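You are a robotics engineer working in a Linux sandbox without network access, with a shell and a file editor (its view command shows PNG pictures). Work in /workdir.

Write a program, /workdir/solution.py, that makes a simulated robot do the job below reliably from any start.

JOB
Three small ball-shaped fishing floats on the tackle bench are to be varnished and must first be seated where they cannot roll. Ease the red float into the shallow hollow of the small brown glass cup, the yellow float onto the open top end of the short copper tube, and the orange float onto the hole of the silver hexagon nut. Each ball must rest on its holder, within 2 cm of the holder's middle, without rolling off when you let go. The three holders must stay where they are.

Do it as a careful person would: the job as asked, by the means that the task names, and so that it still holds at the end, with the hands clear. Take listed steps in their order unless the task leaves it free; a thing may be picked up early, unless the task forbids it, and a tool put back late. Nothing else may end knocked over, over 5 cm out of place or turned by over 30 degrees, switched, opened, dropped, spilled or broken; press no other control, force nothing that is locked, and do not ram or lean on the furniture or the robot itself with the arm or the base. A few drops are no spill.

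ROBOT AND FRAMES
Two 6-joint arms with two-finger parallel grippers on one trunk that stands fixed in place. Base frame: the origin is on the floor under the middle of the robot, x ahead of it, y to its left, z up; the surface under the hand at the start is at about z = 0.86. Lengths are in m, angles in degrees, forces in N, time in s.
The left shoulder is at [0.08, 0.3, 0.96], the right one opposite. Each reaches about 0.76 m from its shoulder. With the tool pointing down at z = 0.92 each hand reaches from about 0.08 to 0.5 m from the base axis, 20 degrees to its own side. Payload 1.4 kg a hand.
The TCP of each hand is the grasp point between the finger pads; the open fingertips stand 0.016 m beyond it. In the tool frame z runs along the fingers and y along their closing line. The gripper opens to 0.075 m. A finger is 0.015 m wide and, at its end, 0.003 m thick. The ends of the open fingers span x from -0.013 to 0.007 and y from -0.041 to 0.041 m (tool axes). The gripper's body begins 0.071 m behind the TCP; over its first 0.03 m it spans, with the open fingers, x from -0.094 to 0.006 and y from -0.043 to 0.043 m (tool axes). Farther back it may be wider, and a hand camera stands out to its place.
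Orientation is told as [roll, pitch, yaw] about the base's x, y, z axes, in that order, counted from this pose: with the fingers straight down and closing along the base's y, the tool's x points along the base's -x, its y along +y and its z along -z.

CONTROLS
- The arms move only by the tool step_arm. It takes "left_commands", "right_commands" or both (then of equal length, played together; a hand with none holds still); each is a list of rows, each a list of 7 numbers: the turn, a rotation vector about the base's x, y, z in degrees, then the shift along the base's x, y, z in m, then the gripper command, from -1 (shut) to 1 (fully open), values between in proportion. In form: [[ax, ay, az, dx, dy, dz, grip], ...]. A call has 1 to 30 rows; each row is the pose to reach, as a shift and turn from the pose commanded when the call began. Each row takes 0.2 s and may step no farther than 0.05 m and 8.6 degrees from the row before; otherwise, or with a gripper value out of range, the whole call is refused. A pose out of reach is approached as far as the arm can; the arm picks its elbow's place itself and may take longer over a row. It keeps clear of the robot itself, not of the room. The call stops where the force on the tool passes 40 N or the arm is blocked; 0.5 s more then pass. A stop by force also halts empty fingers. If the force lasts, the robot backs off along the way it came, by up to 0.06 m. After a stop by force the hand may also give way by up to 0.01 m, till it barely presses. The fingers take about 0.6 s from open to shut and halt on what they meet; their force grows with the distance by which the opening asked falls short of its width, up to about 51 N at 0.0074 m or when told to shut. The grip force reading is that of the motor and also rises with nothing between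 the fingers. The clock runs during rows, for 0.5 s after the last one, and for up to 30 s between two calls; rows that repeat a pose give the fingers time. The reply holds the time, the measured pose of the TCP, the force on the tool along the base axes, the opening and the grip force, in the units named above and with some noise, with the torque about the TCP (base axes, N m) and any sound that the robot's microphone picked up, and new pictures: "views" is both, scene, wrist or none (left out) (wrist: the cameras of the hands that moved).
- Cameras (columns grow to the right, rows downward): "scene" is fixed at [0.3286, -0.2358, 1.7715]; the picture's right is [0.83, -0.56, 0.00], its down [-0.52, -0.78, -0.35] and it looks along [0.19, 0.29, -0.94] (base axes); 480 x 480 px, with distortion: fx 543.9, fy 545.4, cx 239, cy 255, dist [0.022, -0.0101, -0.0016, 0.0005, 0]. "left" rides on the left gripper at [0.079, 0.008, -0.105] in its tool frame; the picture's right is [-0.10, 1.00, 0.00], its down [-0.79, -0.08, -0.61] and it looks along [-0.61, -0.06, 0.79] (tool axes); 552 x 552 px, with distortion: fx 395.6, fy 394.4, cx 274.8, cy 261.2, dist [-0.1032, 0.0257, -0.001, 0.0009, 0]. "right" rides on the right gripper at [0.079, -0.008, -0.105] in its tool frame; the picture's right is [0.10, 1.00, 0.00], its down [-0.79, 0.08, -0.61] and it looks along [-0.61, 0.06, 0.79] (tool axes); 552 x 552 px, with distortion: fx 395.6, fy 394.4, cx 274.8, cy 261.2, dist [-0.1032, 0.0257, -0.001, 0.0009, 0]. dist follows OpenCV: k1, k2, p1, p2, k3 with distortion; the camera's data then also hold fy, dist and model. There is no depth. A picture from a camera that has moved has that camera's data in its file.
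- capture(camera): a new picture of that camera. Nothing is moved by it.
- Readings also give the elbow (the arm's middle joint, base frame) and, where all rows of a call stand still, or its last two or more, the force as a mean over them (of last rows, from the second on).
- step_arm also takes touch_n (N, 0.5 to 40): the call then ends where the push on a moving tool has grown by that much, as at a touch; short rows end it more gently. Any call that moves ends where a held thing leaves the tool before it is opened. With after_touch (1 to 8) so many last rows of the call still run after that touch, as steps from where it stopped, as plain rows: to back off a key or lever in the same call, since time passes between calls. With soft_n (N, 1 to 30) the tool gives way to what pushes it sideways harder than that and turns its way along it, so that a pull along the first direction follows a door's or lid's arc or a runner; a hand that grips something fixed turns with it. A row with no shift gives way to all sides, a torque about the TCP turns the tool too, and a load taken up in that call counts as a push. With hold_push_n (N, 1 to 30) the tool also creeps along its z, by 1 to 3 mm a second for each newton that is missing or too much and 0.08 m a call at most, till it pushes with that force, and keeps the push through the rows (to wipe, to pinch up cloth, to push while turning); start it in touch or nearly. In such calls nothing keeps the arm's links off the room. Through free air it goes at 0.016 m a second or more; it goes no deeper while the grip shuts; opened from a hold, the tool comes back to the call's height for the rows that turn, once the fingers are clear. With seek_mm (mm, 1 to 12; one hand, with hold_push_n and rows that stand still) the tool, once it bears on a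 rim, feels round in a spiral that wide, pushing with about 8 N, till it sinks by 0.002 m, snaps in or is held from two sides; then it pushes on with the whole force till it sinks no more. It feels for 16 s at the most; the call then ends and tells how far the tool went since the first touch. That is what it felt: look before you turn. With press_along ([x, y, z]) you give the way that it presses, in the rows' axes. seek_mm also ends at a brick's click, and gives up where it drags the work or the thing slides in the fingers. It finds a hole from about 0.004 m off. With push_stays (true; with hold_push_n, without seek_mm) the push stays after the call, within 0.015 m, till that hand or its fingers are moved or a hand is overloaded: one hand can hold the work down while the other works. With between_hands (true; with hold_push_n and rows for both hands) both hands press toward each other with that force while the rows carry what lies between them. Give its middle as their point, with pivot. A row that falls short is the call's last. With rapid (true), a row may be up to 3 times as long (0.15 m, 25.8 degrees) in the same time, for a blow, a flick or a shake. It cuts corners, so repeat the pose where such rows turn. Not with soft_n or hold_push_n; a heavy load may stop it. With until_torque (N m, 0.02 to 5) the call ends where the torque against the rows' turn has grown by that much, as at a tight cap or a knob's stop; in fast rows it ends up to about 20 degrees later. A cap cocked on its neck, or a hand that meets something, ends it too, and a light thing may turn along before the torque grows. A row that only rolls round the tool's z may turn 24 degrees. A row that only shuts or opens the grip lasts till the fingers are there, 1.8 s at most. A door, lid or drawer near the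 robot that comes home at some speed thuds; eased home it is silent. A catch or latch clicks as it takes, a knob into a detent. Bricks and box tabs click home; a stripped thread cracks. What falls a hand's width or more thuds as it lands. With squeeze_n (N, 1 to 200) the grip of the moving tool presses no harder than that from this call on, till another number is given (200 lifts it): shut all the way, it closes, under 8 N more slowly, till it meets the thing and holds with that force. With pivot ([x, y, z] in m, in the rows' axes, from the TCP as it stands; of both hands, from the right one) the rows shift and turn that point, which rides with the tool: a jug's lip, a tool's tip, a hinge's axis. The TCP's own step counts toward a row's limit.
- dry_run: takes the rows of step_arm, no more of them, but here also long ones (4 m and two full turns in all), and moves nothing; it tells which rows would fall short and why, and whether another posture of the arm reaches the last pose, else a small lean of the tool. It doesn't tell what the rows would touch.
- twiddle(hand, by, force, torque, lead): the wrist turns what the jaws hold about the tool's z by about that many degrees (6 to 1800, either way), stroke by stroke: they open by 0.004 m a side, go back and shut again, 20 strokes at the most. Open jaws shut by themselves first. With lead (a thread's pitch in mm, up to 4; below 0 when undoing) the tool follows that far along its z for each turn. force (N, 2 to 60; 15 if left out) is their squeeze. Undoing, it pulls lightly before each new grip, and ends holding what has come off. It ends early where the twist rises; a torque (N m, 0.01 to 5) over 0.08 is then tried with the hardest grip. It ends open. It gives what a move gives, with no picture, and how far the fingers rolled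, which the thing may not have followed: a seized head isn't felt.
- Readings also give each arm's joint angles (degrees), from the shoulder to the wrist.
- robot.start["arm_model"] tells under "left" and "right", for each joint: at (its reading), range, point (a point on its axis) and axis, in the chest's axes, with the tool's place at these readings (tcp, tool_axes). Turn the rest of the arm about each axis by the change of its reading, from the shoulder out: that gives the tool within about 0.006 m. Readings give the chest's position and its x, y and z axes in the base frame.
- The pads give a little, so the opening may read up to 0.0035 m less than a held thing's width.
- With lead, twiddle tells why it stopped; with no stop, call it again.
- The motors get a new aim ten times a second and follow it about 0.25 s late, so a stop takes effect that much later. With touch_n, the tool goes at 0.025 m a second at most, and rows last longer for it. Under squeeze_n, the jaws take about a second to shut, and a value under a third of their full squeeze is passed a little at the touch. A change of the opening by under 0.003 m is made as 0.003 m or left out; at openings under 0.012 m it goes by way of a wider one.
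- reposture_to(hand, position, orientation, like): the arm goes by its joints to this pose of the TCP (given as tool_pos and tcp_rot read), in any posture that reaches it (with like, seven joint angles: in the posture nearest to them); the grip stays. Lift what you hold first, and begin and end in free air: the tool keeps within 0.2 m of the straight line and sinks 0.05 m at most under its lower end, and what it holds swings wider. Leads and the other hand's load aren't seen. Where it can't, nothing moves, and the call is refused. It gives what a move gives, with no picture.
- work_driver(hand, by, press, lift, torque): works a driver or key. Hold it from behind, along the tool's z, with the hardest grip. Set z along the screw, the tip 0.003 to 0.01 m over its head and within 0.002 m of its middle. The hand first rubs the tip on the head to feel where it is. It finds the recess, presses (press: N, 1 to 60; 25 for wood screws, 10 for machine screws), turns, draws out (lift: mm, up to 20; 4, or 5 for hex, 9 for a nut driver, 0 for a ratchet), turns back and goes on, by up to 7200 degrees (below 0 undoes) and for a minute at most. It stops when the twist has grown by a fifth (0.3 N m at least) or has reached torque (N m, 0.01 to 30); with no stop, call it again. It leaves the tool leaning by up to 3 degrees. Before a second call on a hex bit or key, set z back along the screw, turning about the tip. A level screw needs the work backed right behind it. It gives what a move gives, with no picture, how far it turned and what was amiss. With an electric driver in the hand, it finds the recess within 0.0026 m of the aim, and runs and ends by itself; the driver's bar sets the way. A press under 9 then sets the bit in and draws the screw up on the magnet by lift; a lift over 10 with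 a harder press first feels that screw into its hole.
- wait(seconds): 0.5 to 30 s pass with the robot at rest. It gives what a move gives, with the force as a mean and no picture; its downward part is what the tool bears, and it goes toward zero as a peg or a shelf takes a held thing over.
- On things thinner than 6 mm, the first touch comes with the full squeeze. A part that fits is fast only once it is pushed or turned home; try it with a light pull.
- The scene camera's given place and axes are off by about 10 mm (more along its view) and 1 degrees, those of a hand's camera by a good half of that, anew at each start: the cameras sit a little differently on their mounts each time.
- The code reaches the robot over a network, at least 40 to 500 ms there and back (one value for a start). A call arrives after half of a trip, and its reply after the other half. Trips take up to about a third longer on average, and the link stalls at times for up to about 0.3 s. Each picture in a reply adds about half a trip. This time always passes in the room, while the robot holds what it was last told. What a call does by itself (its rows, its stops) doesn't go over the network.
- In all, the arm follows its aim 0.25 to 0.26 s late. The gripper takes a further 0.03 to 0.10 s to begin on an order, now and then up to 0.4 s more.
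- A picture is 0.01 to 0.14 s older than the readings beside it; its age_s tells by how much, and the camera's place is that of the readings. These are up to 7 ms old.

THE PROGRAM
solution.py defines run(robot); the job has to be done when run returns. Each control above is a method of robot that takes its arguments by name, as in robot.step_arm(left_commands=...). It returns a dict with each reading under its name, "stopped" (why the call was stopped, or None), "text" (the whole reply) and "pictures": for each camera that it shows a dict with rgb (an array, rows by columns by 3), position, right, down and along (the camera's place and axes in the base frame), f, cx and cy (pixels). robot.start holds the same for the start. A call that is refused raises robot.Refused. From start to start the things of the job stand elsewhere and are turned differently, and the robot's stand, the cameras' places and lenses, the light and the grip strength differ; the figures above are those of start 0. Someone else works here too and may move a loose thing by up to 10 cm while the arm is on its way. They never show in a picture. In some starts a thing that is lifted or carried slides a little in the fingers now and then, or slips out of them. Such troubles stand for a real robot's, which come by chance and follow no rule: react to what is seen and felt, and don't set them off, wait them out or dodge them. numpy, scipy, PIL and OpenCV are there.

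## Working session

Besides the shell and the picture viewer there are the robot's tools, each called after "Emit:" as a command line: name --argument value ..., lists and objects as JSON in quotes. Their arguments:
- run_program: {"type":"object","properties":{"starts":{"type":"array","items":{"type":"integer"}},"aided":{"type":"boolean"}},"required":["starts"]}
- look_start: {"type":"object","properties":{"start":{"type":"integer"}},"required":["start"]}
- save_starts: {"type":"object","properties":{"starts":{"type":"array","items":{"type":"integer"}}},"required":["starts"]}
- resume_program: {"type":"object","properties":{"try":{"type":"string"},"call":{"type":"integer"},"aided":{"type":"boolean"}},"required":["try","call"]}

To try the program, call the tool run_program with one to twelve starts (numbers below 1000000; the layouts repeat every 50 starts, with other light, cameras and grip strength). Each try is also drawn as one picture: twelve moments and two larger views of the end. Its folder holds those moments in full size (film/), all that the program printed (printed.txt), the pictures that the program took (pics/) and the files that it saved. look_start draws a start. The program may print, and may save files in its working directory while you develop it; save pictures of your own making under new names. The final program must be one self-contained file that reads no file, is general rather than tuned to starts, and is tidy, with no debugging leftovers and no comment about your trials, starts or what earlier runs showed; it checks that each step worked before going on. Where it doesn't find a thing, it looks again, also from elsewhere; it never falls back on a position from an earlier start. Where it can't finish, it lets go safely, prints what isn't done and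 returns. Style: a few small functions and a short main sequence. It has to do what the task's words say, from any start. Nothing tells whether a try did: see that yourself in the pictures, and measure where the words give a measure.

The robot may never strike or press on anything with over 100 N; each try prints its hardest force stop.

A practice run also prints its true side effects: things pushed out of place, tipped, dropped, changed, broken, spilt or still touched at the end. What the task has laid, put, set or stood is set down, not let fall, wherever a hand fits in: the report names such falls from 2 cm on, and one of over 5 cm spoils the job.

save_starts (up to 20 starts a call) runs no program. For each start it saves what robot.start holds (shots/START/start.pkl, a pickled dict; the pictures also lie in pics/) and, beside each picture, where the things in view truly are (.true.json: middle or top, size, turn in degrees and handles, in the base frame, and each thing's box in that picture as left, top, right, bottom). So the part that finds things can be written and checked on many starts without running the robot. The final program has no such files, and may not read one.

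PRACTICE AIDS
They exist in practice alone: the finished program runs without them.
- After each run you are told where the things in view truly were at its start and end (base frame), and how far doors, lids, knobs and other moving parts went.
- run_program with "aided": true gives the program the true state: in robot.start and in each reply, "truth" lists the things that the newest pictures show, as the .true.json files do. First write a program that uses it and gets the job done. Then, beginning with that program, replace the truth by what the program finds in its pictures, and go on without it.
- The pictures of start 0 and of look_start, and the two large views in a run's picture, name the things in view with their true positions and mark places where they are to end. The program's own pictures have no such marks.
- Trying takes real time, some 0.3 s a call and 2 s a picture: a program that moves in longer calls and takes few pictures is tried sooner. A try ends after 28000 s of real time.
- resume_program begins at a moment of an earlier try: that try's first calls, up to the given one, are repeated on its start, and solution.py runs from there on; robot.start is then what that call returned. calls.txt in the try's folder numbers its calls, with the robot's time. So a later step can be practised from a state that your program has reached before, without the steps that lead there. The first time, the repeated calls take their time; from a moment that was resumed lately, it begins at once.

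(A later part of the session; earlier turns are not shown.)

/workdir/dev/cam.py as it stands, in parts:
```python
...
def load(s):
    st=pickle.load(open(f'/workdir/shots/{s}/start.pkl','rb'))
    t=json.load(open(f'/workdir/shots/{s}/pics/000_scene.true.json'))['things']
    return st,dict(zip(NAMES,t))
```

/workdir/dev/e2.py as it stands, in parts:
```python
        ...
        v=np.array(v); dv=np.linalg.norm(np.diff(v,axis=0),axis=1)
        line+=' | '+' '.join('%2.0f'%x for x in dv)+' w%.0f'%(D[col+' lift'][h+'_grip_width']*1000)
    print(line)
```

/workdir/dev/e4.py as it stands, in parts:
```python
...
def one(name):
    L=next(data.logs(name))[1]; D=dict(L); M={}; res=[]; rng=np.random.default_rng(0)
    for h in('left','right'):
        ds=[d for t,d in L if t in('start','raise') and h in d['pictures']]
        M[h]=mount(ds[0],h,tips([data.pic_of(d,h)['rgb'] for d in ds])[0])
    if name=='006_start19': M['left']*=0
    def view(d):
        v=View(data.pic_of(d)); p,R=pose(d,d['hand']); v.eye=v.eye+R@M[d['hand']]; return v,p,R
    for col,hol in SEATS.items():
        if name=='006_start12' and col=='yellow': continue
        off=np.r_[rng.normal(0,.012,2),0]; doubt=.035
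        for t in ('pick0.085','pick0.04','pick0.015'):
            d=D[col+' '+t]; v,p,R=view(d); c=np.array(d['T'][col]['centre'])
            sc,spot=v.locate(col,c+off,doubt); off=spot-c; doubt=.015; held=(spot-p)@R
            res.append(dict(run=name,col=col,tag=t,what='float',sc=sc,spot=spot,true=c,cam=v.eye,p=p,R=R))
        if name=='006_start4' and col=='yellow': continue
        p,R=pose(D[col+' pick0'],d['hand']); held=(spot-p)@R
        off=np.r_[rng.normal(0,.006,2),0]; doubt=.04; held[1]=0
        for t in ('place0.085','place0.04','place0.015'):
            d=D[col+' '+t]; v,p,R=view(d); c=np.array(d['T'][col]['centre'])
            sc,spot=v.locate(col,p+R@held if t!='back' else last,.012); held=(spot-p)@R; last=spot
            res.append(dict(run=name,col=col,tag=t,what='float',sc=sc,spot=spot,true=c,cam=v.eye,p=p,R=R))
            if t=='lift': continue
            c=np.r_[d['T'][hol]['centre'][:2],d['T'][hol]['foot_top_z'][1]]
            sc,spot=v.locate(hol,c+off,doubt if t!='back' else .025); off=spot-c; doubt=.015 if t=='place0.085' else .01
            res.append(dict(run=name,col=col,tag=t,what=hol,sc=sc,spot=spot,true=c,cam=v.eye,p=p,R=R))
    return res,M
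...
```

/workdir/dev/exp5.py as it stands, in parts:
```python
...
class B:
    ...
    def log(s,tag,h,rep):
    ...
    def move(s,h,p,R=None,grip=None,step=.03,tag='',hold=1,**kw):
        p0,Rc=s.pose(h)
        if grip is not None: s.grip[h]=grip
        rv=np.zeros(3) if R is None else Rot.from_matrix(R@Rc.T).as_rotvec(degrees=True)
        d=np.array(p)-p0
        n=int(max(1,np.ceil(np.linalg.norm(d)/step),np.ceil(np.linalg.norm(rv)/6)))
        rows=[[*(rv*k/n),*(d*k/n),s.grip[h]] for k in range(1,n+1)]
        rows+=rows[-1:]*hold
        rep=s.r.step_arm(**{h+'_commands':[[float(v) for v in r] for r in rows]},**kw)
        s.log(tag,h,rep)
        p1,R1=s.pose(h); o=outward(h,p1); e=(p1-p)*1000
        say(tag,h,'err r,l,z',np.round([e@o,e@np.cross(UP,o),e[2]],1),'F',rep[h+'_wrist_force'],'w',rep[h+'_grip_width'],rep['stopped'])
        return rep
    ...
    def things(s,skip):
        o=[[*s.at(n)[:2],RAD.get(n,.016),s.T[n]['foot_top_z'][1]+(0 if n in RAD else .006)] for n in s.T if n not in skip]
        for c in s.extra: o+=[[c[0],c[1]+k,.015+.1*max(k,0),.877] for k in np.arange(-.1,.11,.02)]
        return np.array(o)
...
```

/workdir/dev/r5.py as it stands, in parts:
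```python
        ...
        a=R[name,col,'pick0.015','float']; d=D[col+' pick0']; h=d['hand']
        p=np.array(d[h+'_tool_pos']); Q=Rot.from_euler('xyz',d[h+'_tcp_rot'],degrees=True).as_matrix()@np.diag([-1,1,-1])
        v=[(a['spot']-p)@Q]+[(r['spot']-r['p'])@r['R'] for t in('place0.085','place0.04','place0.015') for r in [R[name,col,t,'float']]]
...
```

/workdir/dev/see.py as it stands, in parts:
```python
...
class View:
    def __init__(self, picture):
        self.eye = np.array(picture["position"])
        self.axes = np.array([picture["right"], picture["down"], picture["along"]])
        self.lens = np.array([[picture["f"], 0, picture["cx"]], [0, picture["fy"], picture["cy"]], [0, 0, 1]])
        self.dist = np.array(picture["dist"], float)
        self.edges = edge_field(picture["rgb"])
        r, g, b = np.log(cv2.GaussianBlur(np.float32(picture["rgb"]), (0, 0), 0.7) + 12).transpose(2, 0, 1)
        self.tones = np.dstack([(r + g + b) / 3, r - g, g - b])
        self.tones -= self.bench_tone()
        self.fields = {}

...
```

```bash
cd /workdir && cat > dev/main.py <<'EOF'
"""Seats the red, yellow and orange floats on the glass cup, the copper tube and the hexagon nut.

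The scene camera tells roughly where things stand. The hand camera then guides each grasp and each
seating by fitting the things' outlines, so the arm's own errors drop out. After every attempt the
scene camera shows what is seated and what is left to do.
"""
import cv2
import numpy as np
from scipy.optimize import linear_sum_assignment
from scipy.spatial.transform import Rotation

HOLDER = {"red": "cup", "yellow": "tube", "orange": "nut"}
ATTEMPTS = 6

UP = np.array([0.0, 0.0, 1.0])
FLAT = np.array([1.0, 1.0, 0.0])
BENCH_Z = 0.86
# Height of a float's middle and of a holder's top above its foot, and the things' radii.
HEIGHT = {"float": 0.016, "cup": 0.012, "tube": 0.034, "nut": 0.010}
RADIUS = {"float": 0.017, "cup": 0.020, "tube": 0.012, "nut": 0.012}

SHOULDER = {"left": np.array([0.06, 0.3, 0.96]), "right": np.array([0.06, -0.3, 0.96])}
FINGERS_DOWN = np.diag([-1.0, 1.0, -1.0])
FULL_OPENING = 0.075
SQUEEZE = 12
# In the tool frame: where a float is grasped, an open fingertip, and balls (x, y, z, radius) that
# cover the hand camera, its line of sight, the float, the fingers and the gripper's body.
GRASP = np.array([0.0, 0.0, 0.008])
FINGERTIP = np.array([0.006, 0.0395, 0.016])
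HAND = np.array([[0.079, 0, -0.105, 0.024], [0.04, 0, -0.11, 0.012], [0.051, 0, -0.065, 0.004],
                 [0.028, 0, -0.032, 0.004], [0, 0, 0.008, 0.012]]
                + [[0, side * y, z, r] for side in (1, -1)
                   for y, z, r in ((0.03, 0.008, 0.007), (0.037, -0.03, 0.012), (0.048, -0.075, 0.012),
                                   (0.08, -0.11, 0.012))])

# Ranges of log brightness, log red/green and log green/blue, each counted from the bench's own.
COLOURS = {
    "red": [(-2.2, 0.3), (0.6, 2.0), (-0.5, 0.3)],
    "yellow": [(-1.8, 0.6), (-0.3, 0.14), (0.45, 2.0)],
    "orange": [(-1.8, 0.4), (0.2, 0.62), (0.55, 2.0)],
    "pale": [(-1.0, 1.2), (-0.45, 0.02), (-0.8, -0.1)],
    "brown": [(-1.5, -0.3), (0.1, 0.55), (0.08, 0.7)],
    "dim": [(-1.5, -0.15), (-0.12, 0.55), (-0.35, 0.7)],
    "copper": [(-1.3, 0.1), (0.17, 0.62), (0.0, 0.8)],
    "bore": [(-2.5, -1.0), (-0.2, 0.7), (-0.6, 0.5)],
    "bare": [(-0.7, 0.6), (-0.22, 0.16), (-0.17, 0.4)],
}
# How much each colour speaks for or against a thing.
TINTS = {
    "red": {"red": 1, "pale": 0.7, "yellow": -1, "orange": -1},
    "yellow": {"yellow": 1, "pale": 0.7, "red": -1, "orange": -1},
    "orange": {"orange": 1, "pale": 0.7, "red": -1, "yellow": -1},
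    "cup": {"brown": 0.5, "dim": 0.5},
    "tube": {"copper": 1, "bore": 0.7},
    "nut": {"pale": 1},
}


class Setback(Exception):
    """A step did not work; the attempt is given up and the bench looked at anew."""


def unit(v):
    return v / np.linalg.norm(v)


def apart(a, b):
    """Distance as seen from above."""
    return np.linalg.norm((a - b)[..., :2], axis=-1)


def kind(name):
    return "float" if name in HOLDER else name


# ---------------------------------------------------------------- seeing

def lathe(parts, sides=24, tilt=0, turn=0):
    """Corner points of convex turned parts, each given as rings (radius, height) in mm."""
    a = np.arange(sides) * 2 * np.pi / sides
    pose = Rotation.from_euler("yz", (tilt, turn), degrees=True)
    return [pose.apply(np.vstack([np.c_[r * np.cos(a), r * np.sin(a), np.full(sides, z)] for r, z in rings])) / 1000
            for rings in parts]


def make_models():
    """For each kind of thing, a few rough models and the exact ones in every way it can stand."""
    body = [(7.9, -16), (14.6, -9.6), (17.3, 0), (14.5, 10.2), (4.1, 17.3)]
    parts = [body, [(17.3, 0)], [(4.1, 17.3), (4.1, 23.5)]]
    floats = [lathe(parts), lathe(parts, tilt=180)] + [lathe(parts, tilt=90, turn=t) for t in range(0, 360, 15)]
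    ball = lathe([[(16.8 * np.cos(a), 16.8 * np.sin(a)) for a in np.linspace(-1.5, 1.5, 13)]])
    cup = [lathe([[(19.1, -11.5), (20.7, 0)]])]
    tube = [lathe([[(11.6, -34), (11.6, 0)], [(8.6, 0)]])]
    nuts = [lathe([[(12.1, -10), (12.1, 0)], [(5.7, 0)]], sides=6, turn=t) for t in range(0, 60, 5)]
    return {"float": ([ball, floats[0]], floats), "cup": (cup, cup), "tube": (tube, tube), "nut": (nuts[::4], nuts)}


MODELS = make_models()


def sample(image, pixels):
    flat = np.float32(pixels).reshape(-1, pixels.shape[-2], 2)
    return cv2.remap(image, flat, None, cv2.INTER_LINEAR).reshape(pixels.shape[:-1] + (-1,))


def edge_field(rgb):
    """Colour edges as vectors at twice their angle, evened out so that faint ones count too."""
    r, g, b = cv2.GaussianBlur(np.float32(rgb), (0, 0), 1.0).transpose(2, 0, 1)
    gy, gx = np.gradient(np.dstack([(r + g + b) / 3, r - 1.3 * g, g - 1.45 * b]), axis=(0, 1))
    energy = (gx * gx + gy * gy).sum(2)
    level = cv2.GaussianBlur(energy, (0, 0), 2.5) + 3 * np.median(energy) + 1e-3
    return np.dstack([(gx * gx - gy * gy).sum(2), 2 * (gx * gy).sum(2)]) / level[..., None]


def along_outline(corners, spans, count):
    """Evenly spaced points on a chain of straight sides, and the side that each lies on."""
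    lengths = np.linalg.norm(spans, axis=1)
    ends = np.cumsum(lengths)
    at = (np.arange(count) + 0.5) / count * ends[-1]
    k = np.searchsorted(ends, at)
    return corners[k] + spans[k] * (1 - (ends[k] - at) / lengths[k])[:, None], spans[k]


def find_fingertips(grey):
    """Pixels of the two tips of the dark, open fingers."""
    finger, behind = np.percentile(grey[400:440], 18), np.percentile(grey[100:330], 60)
    dark = cv2.morphologyEx(np.uint8(grey < 0.6 * finger + 0.4 * behind), cv2.MORPH_OPEN, np.ones((3, 3)))
    labels = cv2.connectedComponents(dark)[1]
    rows, columns = np.nonzero(np.isin(labels, labels[400][dark[400] > 0]))
    tips = []
    for side in (abs(columns - 165) < 75, abs(columns - 385) < 75):
        if not side.any():
            return None
        top = rows[side].min()
        tips.append([columns[side & (rows <= top + 4)].mean(), top])
    return np.array(tips)


class View:
    """A picture with its camera, in which things are found by their outline and colour."""

    def __init__(self, picture):
        self.eye = np.array(picture["position"], float)
        self.axes = np.array([picture["right"], picture["down"], picture["along"]])
        self.lens = np.array([[picture["f"], 0, picture["cx"]], [0, picture["fy"], picture["cy"]], [0, 0, 1]])
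        self.distortion = np.array(picture["dist"], float)
        self.edges = edge_field(picture["rgb"])
        r, g, b = np.log(cv2.GaussianBlur(np.float32(picture["rgb"]), (0, 0), 0.7) + 12).transpose(2, 0, 1)
        self.tones = np.dstack([(r + g + b) / 3, r - g, g - b])
        self.tones -= self.bench_tone()
        self.fields = {}

    def project(self, points):
        local = (np.reshape(points, (-1, 3)) - self.eye) @ self.axes.T
        local[:, 2] = np.maximum(local[:, 2], 0.7 * np.hypot(local[:, 0], local[:, 1]) + 1e-6)
        pixels = cv2.projectPoints(local, np.zeros(3), np.zeros(3), self.lens, self.distortion)[0]
        return pixels.reshape(np.shape(points)[:-1] + (2,))

    def rays(self, pixels):
        flat = cv2.undistortPoints(np.float64(pixels).reshape(-1, 1, 2), self.lens, self.distortion)[:, 0]
        return (np.c_[flat, np.ones(len(flat))] @ self.axes).reshape(np.shape(pixels)[:-1] + (3,))

    def depth(self, spot):
        return max((spot - self.eye) @ self.axes[2], 0.08)

    def at_height(self, spot, z):
        """The point at height z on the line of sight to spot."""
        ray = spot - self.eye
        return self.eye + ray * (z - self.eye[2]) / np.minimum(ray[..., 2:], -1e-6)

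    def bench_tone(self):
        rows, columns = np.mgrid[4:self.tones.shape[0]:8, 4:self.tones.shape[1]:8].reshape(2, -1)
        x, y, _ = self.at_height(self.eye + self.rays(np.c_[columns, rows]), BENCH_Z).T
        tones = self.tones[rows, columns]
        wood = (tones[:, 0] > 3.9) & (tones[:, 1] + tones[:, 2] > 0.3) & (x > 0.36) & (x < 0.8) & (abs(y) < 0.35)
        return np.median(tones[wood] if wood.sum() > 50 else tones, axis=0)

    def match(self, colour, tones):
        low, high = np.float32(COLOURS[colour]).T
        return np.clip(np.minimum(tones - low, high - tones).min(-1) / 0.12 + 0.5, 0, 1)

    def shows(self, colour, points):
        """How well the colour is seen at each of the points, from 0 to 1."""
        pixels = self.project(points)
        inside = ((pixels > 0) & (pixels < self.tones.shape[1::-1])).all(-1)
        return self.match(colour, sample(self.tones, pixels)) * inside

    def field(self, name):
        if name not in self.fields:
            tint = sum(weight * self.match(colour, self.tones) for colour, weight in TINTS[name].items())
            self.fields[name] = np.float32(np.dstack([self.edges, np.minimum(tint, 1)]))
        return self.fields[name]

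    def stencil(self, model, spot, count=72):
        """Pixels and weights that ask for edges on the outline, and for the colour inside but not outside."""
        hulls = [cv2.convexHull(np.float32(self.project(spot + part)))[:, 0] for part in model]
        sides = [np.roll(hull, -1, 0) - hull for hull in hulls]
        outline, direction = along_outline(np.vstack(hulls), np.vstack(sides), count)
        rim = along_outline(hulls[0], sides[0], 12)[0]
        pixels = np.vstack([outline] + [rim.mean(0) + size * (rim - rim.mean(0)) for size in (0.45, 0.8, 1.35)])
        angle = 2 * np.arctan2(direction[:, 1], direction[:, 0])
        weights = np.zeros((len(pixels), 3), np.float32)
        weights[:count, :2] = -np.c_[np.cos(angle), np.sin(angle)] / count
        weights[count:, 2] = np.repeat([0.5, 0.5, -1], 12) / 12
        return pixels, weights.ravel()

    def search(self, name, models, spot, reach, step, scales, guess=0, doubt=np.inf):
        """Best (score, place, model) within reach pixels of spot; places far from guess count less."""
        grid = np.arange(-reach, reach + step / 2, step)
        shifts = np.float32(np.dstack(np.meshgrid(grid, grid)).reshape(-1, 2))
        anchor = self.project(spot)
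        rays = self.rays(anchor + shifts) * self.depth(spot)
        best = (-np.inf,)
        for model in models:
            pixels, weights = self.stencil(model, spot)
            for scale in scales:
                found = sample(self.field(name), np.float32(anchor + scale * (pixels - anchor)) + shifts[:, None])
                places = self.eye + rays / scale
                scores = found.reshape(len(shifts), -1) @ weights - 0.3 * ((places - guess) ** 2).sum(1) / doubt ** 2
                if scores.max() > best[0]:
                    best = scores.max(), places[scores.argmax()], model
        return best

    def locate(self, name, guess, doubt):
        """Score and place of a thing within about doubt of guess; its distance comes from its size."""
        angle = doubt / self.depth(guess)
        span = min(angle, 0.28)
        scales = np.exp(np.linspace(-span, span, 2 * int(span / 0.025) + 3))
        rough, exact = MODELS[kind(name)]
        _, spot, _ = self.search(name, rough, guess, self.lens[0, 0] * angle, 1.5, scales, guess, doubt)
        _, spot, model = self.search(name, exact, spot, 5, 1, np.linspace(0.92, 1.08, 9), guess, doubt)
        return self.search(name, [model], spot, 1.5, 0.3, np.linspace(0.976, 1.024, 13), guess, doubt)[:2]

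    def sweep(self, name, scales):
        """(score, place) of whatever on the bench looks like the thing; standing on bare wood adds to it."""
        ring = lathe([[(33, 0)]])[0]
        model = MODELS[kind(name)][0][:1]
        hits = []
        for x, y in np.mgrid[0.3:0.82:0.05, -0.5:0.52:0.05].reshape(2, -1).T:
            tile = np.array([x, y, BENCH_Z + HEIGHT[kind(name)]])
            reach = self.lens[0, 0] * 0.028 / self.depth(tile)
            if (abs(self.project(tile) - self.lens[:2, 2]) > self.lens[:2, 2] + reach).any():
                continue
            score, spot, _ = self.search(name, model, tile, reach, min(reach / 16, 2), scales)
            if score > 0.6:
                score, spot, _ = self.search(name, model, spot, 1.5, 0.5, (0.95, 1, 1.05))
                hits.append((score + 0.8 * self.shows("bare", spot + ring).mean(), spot))
        return hits


# ---------------------------------------------------------------- moving

def tool_axes(heading, lean):
    """The tool's axes with the fingers leaning from straight down toward the heading (degrees)."""
    return Rotation.from_euler("yz", (-lean, heading), degrees=True).as_matrix() @ FINGERS_DOWN


def slope(axes):
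    """The way in: forward and down, along which no joint has to turn back."""
    return unit(0.9 * unit(axes[:, 2] * FLAT) - UP)


class Arm:
    """One arm with its gripper and hand camera."""

    def __init__(self, robot, hand):
        self.robot, self.hand = robot, hand
        self.side = np.sign(SHOULDER[hand][1])
        self.opening = FULL_OPENING
        self.parked = False
        self.colour = None
        self.hold = GRASP
        self.brightest = 0
        self.mount = np.zeros(3)
        self.read(robot.start)
        self.look()

    def read(self, reply):
        self.reply = reply
        self.tcp = np.array(reply[self.hand + "_tool_pos"])
        self.axes = Rotation.from_euler("xyz", reply[self.hand + "_tcp_rot"], degrees=True).as_matrix() @ FINGERS_DOWN
        self.width = reply[self.hand + "_grip_width"]

    def move(self, tcp, axes=None, step=0.03, settle=1, **options):
        """Goes in a straight line by what is still missing, so the joints' sag drops out."""
        shift = tcp - self.tcp
        turn = np.zeros(3) if axes is None else Rotation.from_matrix(axes @ self.axes.T).as_rotvec(degrees=True)
        count = min(int(max(np.linalg.norm(shift) / step, np.linalg.norm(turn) / 6)) + 1, 30 - settle)
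        grip = 2 * self.opening / FULL_OPENING - 1
        rows = [(np.r_[turn, shift] * min(k / count, 1)).tolist() + [grip] for k in range(1, count + settle + 1)]
        self.parked = False
        self.read(self.robot.step_arm(**{self.hand + "_commands": rows}, **options))
        if self.colour and (self.width < 0.02 or "left the tool" in str(self.reply["stopped"])):
            colour, self.colour = self.colour, None
            raise Setback(f"the {colour} float slipped out of the fingers")
        if self.reply["stopped"]:
            raise Setback(f"the {self.hand} arm was stopped: {self.reply['stopped']}")

    def set_fingers(self, opening):
        self.opening = min(opening, FULL_OPENING)
        self.move(self.tcp, settle=5, squeeze_n=SQUEEZE)

    def rise(self, z, **options):
        """Lifts by the shoulder alone, which neither dips nor drags the hand."""
        out = (self.tcp - SHOULDER[self.hand]) * FLAT
        if z > self.tcp[2] + 0.005:
            swing = Rotation.from_rotvec(np.cross(unit(out), UP) * (z - self.tcp[2]) / np.linalg.norm(out)).as_matrix()
            self.move(SHOULDER[self.hand] + swing @ (self.tcp - SHOULDER[self.hand]), swing @ self.axes, 0.02, **options)

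    def park(self, **options):
        self.opening = FULL_OPENING
        self.move(SHOULDER[self.hand] + [0.23, self.side * 0.13, 0.03], tool_axes(self.side * 30, 10), 0.045, **options)
        self.parked = True

    def look(self):
        """The hand camera's view that came with the last move."""
        picture = self.reply["pictures"][self.hand]
        view = View(picture)
        if self.width > FULL_OPENING - 0.002:
            self.align_camera(view, picture["rgb"])
        view.eye += self.axes @ self.mount
        return view

    def align_camera(self, view, rgb):
        """Works out how the camera sits on its mount from where it sees the open fingertips."""
        self.brightest = np.maximum(self.brightest, cv2.GaussianBlur(np.float32(rgb), (0, 0), 1).mean(2))
        tips = find_fingertips(self.brightest)
        if tips is None:
            return
        a, b = (ray / np.hypot(ray[0], ray[2]) for ray in view.rays(tips) @ self.axes)
        mount = FINGERTIP * [1, 0, 1] - (a + b) * FINGERTIP[1] / max(b[1] - a[1], 0.1) - (view.eye - self.tcp) @ self.axes
        if abs(unit(b - a)[1]) > 0.997 and np.linalg.norm(mount) < 0.027:
            self.mount = mount

    def held_float(self):
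        return self.tcp + self.axes @ self.hold

    def track_float(self, view):
        """Follows the float's sliding in the fingers; its distance from the camera is trusted less."""
        score, spot = view.locate(self.colour, self.held_float(), 0.014)
        if score > 0.8:
            change, sight = spot - self.held_float(), unit(spot - view.eye)
            self.hold = self.hold + (change - 0.7 * sight * (change @ sight)) @ self.axes


# ---------------------------------------------------------------- knowing the bench

def assign(hits):
    """Shares the places out among the things so that they fit best together: {name: place}."""
    sites, table = [], np.zeros((len(hits), len(TINTS)))
    places = {}
    for score, name, place, site in sorted(hits, key=lambda hit: -hit[0]):
        row = next((k for k, other in enumerate(sites) if apart(site, other) < 0.022), len(sites))
        if row == len(sites):
            sites.append(site)
        if (row, name) not in places:
            places[row, name] = place
            table[row, list(TINTS).index(name)] = score
    pairs = zip(*linear_sum_assignment(table, maximize=True))
    return {list(TINTS)[column]: places[row, list(TINTS)[column]] for row, column in pairs if table[row, column] > 0}


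class Bench:
    """Where things stand as the scene camera tells it, and the shift from there to the arms' reckoning."""

    def __init__(self, robot):
        self.robot = robot
        self.places = {}
        self.seated = set()
        self.refuted = []
        self.clutter = np.zeros((0, 3))
        self.shift = np.zeros(3)
        self.registered = False

    def where(self, name):
        return self.places[name] + self.shift

    def seat(self, colour):
        return self.where(HOLDER[colour]) + HEIGHT["float"] * UP

    def merit(self, name, score, place):
        """A hit's score beyond the least, with what is known of that place already."""
        stayed = name in self.places and apart(place, self.places[name]) < 0.02
        refuted = sum(other == name and apart(place, spot) < 0.02 for other, spot in self.refuted)
        return score - (2.1 if name in HOLDER else 1.75) + 0.2 * stayed - 0.4 * refuted - 0.5 * (abs(place[1]) > 0.38)

    def survey(self):
        view = View(self.robot.capture(camera="scene")["pictures"]["scene"])
        hits = []
        for name in TINTS:
            for score, spot in view.sweep(name, (1,)):
                place = view.at_height(spot, BENCH_Z + HEIGHT[kind(name)])
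                hits.append((self.merit(name, score, place), name, place, view.at_height(spot, BENCH_Z + 0.02)))
        found = assign([hit for hit in hits if hit[0] > 0])
        for colour, holder in HOLDER.items():
            self.note(view, colour, found.get(colour), found.get(holder))
        self.map_clutter(view)

    def note(self, view, colour, place, holder_place):
        """Records a float and its holder, and whether the one rests on the other."""
        holder = HOLDER[colour]
        if place is None and holder_place is None and colour in self.seated:
            return
        self.seated.discard(colour)
        self.places.pop(colour, None)
        if place is not None:
            self.places[colour] = place
            if holder in self.places:
                top = self.places[holder]
                on_top = apart(view.at_height(place, top[2] + HEIGHT["float"]), top) < 0.013
                if on_top and view.shows("bore", top[None])[0] < 0.5:
                    self.seated.add(colour)
                    return
        if holder_place is not None:
            self.places[holder] = holder_place

    def map_clutter(self, view):
        grid = np.mgrid[0.33:0.8:0.01, -0.45:0.45:0.01, BENCH_Z + 0.008:BENCH_Z + 0.009].reshape(3, -1).T
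        covered = view.shows("bare", grid) < 0.2
        for name, place in self.places.items():
            covered &= apart(grid, view.at_height(place, grid[0, 2])) > 0.032
        self.clutter = grid[covered]

    def register(self, name, spot):
        """Takes a hand camera's sighting as the scene camera's error, and tells how big it was."""
        error = (spot - self.where(name)) * FLAT
        if self.registered and np.linalg.norm(error) > 0.035:
            self.registered = False
            raise Setback(f"the {name} float is not where it was")
        self.shift = self.shift + error
        self.registered = True
        return np.linalg.norm(error)

    def refute(self, name):
        self.refuted.append((name, self.places.pop(name)))
        self.registered = False

    def obstacles(self, *spared):
        """Upright cylinders (x, y, radius, top) for everything but the spared things."""
        rows = [[*(spot + self.shift)[:2], 0.004, BENCH_Z + 0.02] for spot in self.clutter]
        for name in self.places.keys() - set(spared):
            spot = self.seat(name) if name in self.seated else self.where(name)
            rows.append([*spot[:2], RADIUS[kind(name)], spot[2] + (0.022 if name in HOLDER else 0)])
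        return np.array(rows + [[0, 0, 0, BENCH_Z]])

    def ceiling(self):
        """The height at which the hand passes over all small things."""
        return self.obstacles()[:, 3].max() + 0.05


def search_with_hands(arms, bench, name):
    """Looks over the bench with the hand cameras for a thing that the scene camera does not show."""
    for arm in arms:
        for heading in (-40 * arm.side, 5 * arm.side):
            axes = tool_axes(heading, 28)
            arm.move(SHOULDER[arm.hand] + 0.28 * unit(axes[:, 2] * FLAT) + 0.06 * UP, axes, 0.04, views="wrist")
            view = arm.look()
            for _, spot in sorted(view.sweep(name, np.linspace(0.82, 1.18, 10)), key=lambda hit: -hit[0])[:4]:
                score, spot = view.locate(name, spot, 0.03)
                place = (spot - bench.shift) * FLAT + (BENCH_Z + HEIGHT[kind(name)]) * UP
                taken = any(apart(place, other) < 0.03 for other in bench.places.values())
                if score > 1.5 and abs(spot[2] - place[2]) < 0.04 and not taken:
                    bench.places[name] = place
                    return arm.park()
        arm.park()
    raise Setback(f"the {name}{' float' * (name in HOLDER)} is nowhere to be seen")


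# ---------------------------------------------------------------- planning

def stretch(hand, tcp, axes):
    """Distance from shoulder to wrist; the arm is straight at 0.516 m."""
    wrist = tcp + axes @ [-0.0436, 0, -0.1665] - SHOULDER[hand]
    out = unit(wrist * FLAT)
    return np.linalg.norm(wrist - 0.074 * unit(out * (axes[:, 2] @ out) + UP * axes[2, 2]) - 0.02 * out)


def clearance(tcp, axes, obstacles):
    """The least gap from the hand to the obstacles, and from its camera to the bench, on the way in."""
    points = np.vstack([tcp + HAND[:, :3] @ axes.T - gap * slope(axes) for gap in (0, 0.02, 0.04, 0.07)])
    aside = apart(points[:, None], obstacles[:, :3]) - obstacles[:, 2]
    above = points[:, None, 2] - obstacles[:, 3]
    gaps = np.hypot(np.maximum(aside, 0), np.maximum(above, 0)) + np.minimum(np.maximum(aside, above), 0)
    return min((gaps.min(1) - np.tile(HAND[:, 3], 4)).min(), points[0, 2] - HAND[0, 3] - BENCH_Z)


def postures(arm, spot, obstacles):
    """(cost, lean, tool axes) of the ways in which the arm can hold a float at spot."""
    out = spot - SHOULDER[arm.hand]
    near = obstacles[apart(obstacles[:, :3], spot) < np.sort(apart(obstacles[:, :3], spot))[0] + 0.25]
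    ways = []
    for lean in range(24, 63, 2):
        for swing in range(-50, 51, 10):
            axes = tool_axes(np.degrees(np.arctan2(out[1], out[0])) + swing, lean)
            tcp = spot - axes @ GRASP
            reach = stretch(arm.hand, tcp, axes)
            if reach < 0.513:
                cost = ((max(0, 0.02 - clearance(tcp, axes, near)) / 0.006) ** 2 + (max(0, reach - 0.49) / 0.012) ** 2
                        + (swing / 30) ** 2 + ((lean - 34) / 15) ** 2)
                ways.append((cost, lean, axes))
    return ways


def best_transfer(arms, bench, colour, goal, tried):
    """The cheapest (cost, arm, axes to pick, axes to put down); equal leans keep the float level."""
    best = (np.inf, None, None, None)
    for arm in arms:
        puts = postures(arm, goal, bench.obstacles(colour, HOLDER[colour]))
        for pick_cost, pick_lean, pick in postures(arm, bench.where(colour), bench.obstacles(colour)) if puts else []:
            pick_cost += 3 * sum(axes[:, 2] @ pick[:, 2] > 0.985 for axes in tried)
            for put_cost, put_lean, put in puts:
                cost = pick_cost + put_cost + ((pick_lean - put_lean) / 5) ** 2
                if cost < best[0]:
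                    best = cost, arm, pick, put
    return best


def free_spot(bench, colour):
    """The place in the middle of the bench, where both arms reach, that is farthest from other things."""
    spots = np.mgrid[0.43:0.5:0.02, -0.1:0.11:0.02, BENCH_Z + HEIGHT["float"]:BENCH_Z + 0.02].reshape(3, -1).T
    return spots[apart(spots[:, None], bench.obstacles()[:, :3]).min(1).argmax()]


def plan(arms, bench, colour, tried):
    """(arm, axes to pick, axes to put down, stopover); a stopover hands the float over to the other arm."""
    cost, *direct = best_transfer(arms, bench, colour, bench.seat(colour), tried)
    if cost > 30:
        stopover = free_spot(bench, colour)
        relay_cost, *relay = best_transfer(arms, bench, colour, stopover, tried)
        if relay_cost + 25 < cost and apart(stopover, bench.where(colour)) > 0.12:
            return *relay, stopover
    if cost == np.inf:
        raise Setback(f"the {colour} float or its holder is out of reach")
    return *direct, None


# ---------------------------------------------------------------- steps

def stand_off(arm, bench, spot, axes):
    """Brings the hand behind and above spot, from where its camera sees it."""
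    back = 0.06 + 0.002 * (np.degrees(np.arccos(-axes[2, 2])) - 30)
    tcp = spot - axes @ arm.hold - back * unit(axes[:, 2] * FLAT) + 0.08 * UP
    tcp[2] = max(tcp[2], bench.ceiling())
    arm.move(tcp, axes, 0.025 if arm.colour else 0.04, views="wrist")


def sight(arm, bench, name):
    """Finds a thing with the hand camera near where the scene camera showed it."""
    score, spot = arm.look().locate(name, bench.where(name), 0.055)
    if score < 1.2:
        bench.refute(name)
        raise Setback(f"the hand camera does not see the {name}{' float' * (name in HOLDER)}")
    return spot


def close_in(arm, name, spot, above):
    """Steps down the slope, aiming anew each time, till the grasp point is that far above the thing."""
    way = slope(arm.axes)
    for gap, doubt, least in ((0.085, 0.03, 1.0), (0.042, 0.018, 1.0), (0.019, 0.011, 0.7)):
        arm.move(spot + above * UP - arm.axes @ arm.hold - gap * way, step=0.015, views="wrist")
        view = arm.look()
        score, spot = view.locate(name, spot, doubt)
        if score < least:
            raise Setback(f"the {name}{' float' * (name in HOLDER)} went out of sight")
        if arm.colour:
            arm.track_float(view)
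    aim = spot + above * UP - arm.axes @ arm.hold
    if np.linalg.norm(aim - arm.tcp - gap * way) > 0.015:
        raise Setback(f"the {arm.hand} hand did not line up")
    arm.move(aim, step=0.01, views="wrist")
    return spot


def pick_up(arm, bench, colour, spot):
    """Grasps the float and lifts it; returns where it stood."""
    arm.opening = 0.058
    spot = close_in(arm, colour, spot, 0)
    score, spot = arm.look().locate(colour, spot, 0.012)
    hold = (spot - arm.tcp) @ arm.axes
    if score < 0.9 or np.linalg.norm(hold - GRASP) > 0.011:
        raise Setback(f"the {colour} float is not between the fingers")
    bench.register(colour, spot)
    arm.set_fingers(0)
    if not 0.024 < arm.width < 0.048:
        raise Setback(f"the fingers missed the {colour} float")
    arm.colour, arm.hold = colour, hold * [1, 0, 1]
    spot = arm.held_float()
    arm.rise(bench.ceiling())
    return spot


def let_go(arm):
    arm.colour, arm.hold = None, GRASP
    arm.set_fingers(max(arm.width + 0.022, 0.052))


def seat_float(arm, bench, axes):
    """Carries the float to its holder, eases it on and lets go."""
    colour = arm.colour
    holder = HOLDER[colour]
    stand_off(arm, bench, bench.seat(colour), axes)
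    close_in(arm, holder, sight(arm, bench, holder), HEIGHT["float"] + 0.001)
    let_go(arm)
    bench.places[colour] = bench.seat(colour) - bench.shift
    bench.seated.add(colour)


def set_down(arm, bench, spot, axes):
    """Stands the float on the bare bench."""
    arm.rise(bench.ceiling())
    stand_off(arm, bench, spot, axes)
    for gap in (0.085, 0.04, 0.015, 0):
        arm.move(spot + 0.001 * UP - arm.axes @ arm.hold - gap * slope(axes), step=0.012)
    let_go(arm)


def withdraw(arm, bench):
    """Takes the empty hand up and out of the way."""
    for _ in range(3):
        try:
            if arm.opening < 0.04:
                let_go(arm)
            if not arm.parked:
                arm.rise(bench.ceiling())
                arm.park()
            return
        except (Setback, arm.robot.Refused) as setback:
            print(setback)


def transfer(arms, bench, colour, tried):
    """One attempt to bring a float to its holder; if that fails on the way, the float is put back."""
    for name in (colour, HOLDER[colour]):
        if name not in bench.places:
            search_with_hands(arms, bench, name)
    for _ in range(2):
        arm, pick, put, stopover = plan(arms, bench, colour, tried)
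        withdraw(arms[1 - arms.index(arm)], bench)
        stand_off(arm, bench, bench.where(colour), pick)
        spot = sight(arm, bench, colour)
        if bench.register(colour, spot) < 0.015:
            break
    tried.append(pick)
    origin = pick_up(arm, bench, colour, spot)
    try:
        if stopover is None:
            seat_float(arm, bench, put)
        else:
            set_down(arm, bench, stopover * FLAT + origin[2] * UP, put)
    finally:
        if arm.colour:
            set_down(arm, bench, origin, pick)


def run(robot):
    arms, bench = [Arm(robot, hand) for hand in SHOULDER], Bench(robot)
    for arm in arms:
        arm.move(arm.tcp + 0.09 * UP, views="wrist")
        arm.look()
        arm.park(views="wrist")
        arm.look()
    attempts, tried = dict.fromkeys(HOLDER, 0), {colour: [] for colour in HOLDER}
    while True:
        bench.survey()
        colour = next((c for c in HOLDER if c not in bench.seated and attempts[c] < ATTEMPTS), None)
        if colour is None:
            break
        attempts[colour] += 1
        try:
            transfer(arms, bench, colour, tried[colour])
        except (Setback, robot.Refused) as setback:
            print(f"Trying again: {setback}")
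        for arm in arms:
            withdraw(arm, bench)
    for colour, holder in HOLDER.items():
        print(f"The {colour} float {'rests' if colour in bench.seated else 'is NOT seated'} on the {holder}.")
EOF
cat > dev/wrap.py <<'EOF'


# ---- practice-only logging
import pickle, sys
_run = run
_LOG, _OUT = [], []
class _Proxy:
    def __init__(s, r): s.r = r; s.Refused = r.Refused; s.start = r.start; s.keep('start', r.start)
    def keep(s, tag, rep):
        d = {k: v for k, v in rep.items() if k not in ('pictures', 'arm_model')}
        d['pictures'] = {c: dict(p, rgb=cv2.imencode('.png', p['rgb'])[1]) for c, p in (rep.get('pictures') or {}).items()}
        _LOG.append((tag, d)); return rep
    def __getattr__(s, n):
        def call(**kw):
            f = sys._getframe(1); names = []
            while f.f_code.co_name not in ('run',): names.append(f.f_code.co_name); f = f.f_back
            rep = s.keep('/'.join(names[::-1]), getattr(s.r, n)(**kw))
            h = 'left' if 'left_commands' in kw else 'right' if 'right_commands' in kw else None
            _LOG[-1][1]['hand'] = h
            if h: _OUT.append('%d %s %s %s w%.3f F%s %s' % (len(_LOG) - 1, _LOG[-1][0], h, rep[h + '_tool_pos'], rep[h + '_grip_width'], rep[h + '_wrist_force'], rep['stopped'] or ''))
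            return rep
        return call
def _spy(owner, name, show):
    old = getattr(owner, name) if owner else globals()[name]
    def new(*a, **k):
        r = old(*a, **k); _OUT.append('    ' + show(r, *a)); return r
    new.__name__ = name
    if owner: setattr(owner, name, new)
    else: globals()[name] = new
def _ang(R): return '(h%.0f l%.0f)' % (np.degrees(np.arctan2(R[1, 2], R[0, 2])), np.degrees(np.arccos(-R[2, 2]))) if R is not None else ''
_spy(View, 'locate', lambda r, v, n, g, d: 'locate %s %.2f moved %s' % (n, r[0], np.round((r[1] - g) * 1000, 1)))
_spy(Bench, 'survey', lambda r, b: 'survey %s seated %s shift %s clutter %d' % ({n: p.round(3).tolist() for n, p in b.places.items()}, b.seated, b.shift.round(3), len(b.clutter)))
_spy(Arm, 'align_camera', lambda r, a, v, rgb: 'mount %s %s' % (a.hand, np.round(a.mount * 1000, 1)))
_spy(Arm, 'track_float', lambda r, a, v: 'hold %s' % np.round(a.hold * 1000, 1))
_spy(None, 'best_transfer', lambda r, *a: 'plan %s cost %.1f %s %s %s' % (a[2], r[0], r[1] and r[1].hand, _ang(r[2]), _ang(r[3])))
_print = print
def print(*a):
    _OUT.append('>> ' + ' '.join(map(str, a)))
    if 'rests' not in str(a): _print(*a)
def run(robot):
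    try: _run(_Proxy(robot))
    finally:
        pickle.dump(_LOG, open('log.pkl', 'wb')); open('out.txt', 'w').write('\n'.join(_OUT))
EOF
cat > dev/s3.py <<'EOF'
from main import *
import main,cam,glob,data,sys,time
from multiprocessing import Pool
class R:
    def __init__(s,p): s.p=p
    def capture(s,camera): return {'pictures':{'scene':s.p}}
def one(s):
    st,T=cam.load(s); b=Bench(R(st['pictures']['scene'])); H=[]
    old=main.assign
    def spy(h): H.extend(h); return old(h)
    main.assign=spy; b.survey(); main.assign=old
    E={n:b.places[n][:2]-T[n]['centre'][:2] for n in b.places}; m=np.median(list(E.values()),0)
    bad=[n for n in TINTS if n not in E or np.linalg.norm(E[n]-m)>.014]
    good={n:max([h[0] for h in H if h[1]==n and apart(h[2],np.array(T[n]['centre'])+[*m,0])<.014],default=0) for n in TINTS}
    fal={n:max([h[0] for h in H if h[1]==n and min(apart(h[2],np.array(t['centre'])+[*m,0]) for t in T.values())>.03],default=0) for n in TINTS}
    return s,bad,good,fal
if __name__=='__main__':
    cv2.setNumThreads(1); t=time.time()
    out=Pool(2).map(one,sorted(int(f.split('/')[-2]) for f in glob.glob('/workdir/shots/*/start.pkl')))
    print('bad',[(s,b) for s,b,_,_ in out if b],(time.time()-t)*2/len(out))
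    for n in TINTS: print(n,'weak',sorted((round(float(g[n]),1),s) for s,_,g,_ in out)[:5],'false',sorted((round(float(f[n]),1),s) for s,_,_,f in out)[::-1][:5])
EOF
cd dev && export OMP_NUM_THREADS=1 OPENBLAS_NUM_THREADS=1 && python s3.py
```

```text
bad [] 2.737086659669876
red weak [(1.5, 8), (1.5, 158), (1.6, 0), (1.6, 4), (1.6, 12)] false [(0.4, 115), (0.4, 15), (0.3, 119), (0.2, 164), (0.1, 110)]
yellow weak [(1.1, 13), (1.1, 156), (1.1, 163), (1.2, 213), (1.4, 17)] false [(0.4, 115), (0.4, 15), (0.2, 164), (0.1, 110), (0.0, 219)]
orange weak [(0.7, 160), (1.0, 110), (1.0, 152), (1.1, 10), (1.2, 119)] false [(0.4, 115), (0.4, 15), (0.2, 164), (0.1, 110), (0.0, 219)]
cup weak [(0.5, 157), (0.5, 158), (0.6, 8), (1.0, 154), (1.4, 109)] false [(0.3, 213), (0.3, 160), (0.3, 152), (0.1, 105), (0.1, 102)]
tube weak [(0.4, 218), (0.5, 158), (0.6, 202), (0.6, 204), (0.6, 208)] false [(0.2, 108), (0.1, 214), (0.1, 208), (0.1, 200), (0.1, 165)]
nut weak [(0.9, 7), (0.9, 107), (0.9, 117), (0.9, 155), (0.9, 206)] false [(0.4, 7), (0.3, 208), (0.3, 162), (0.3, 158), (0.3, 154)]
```

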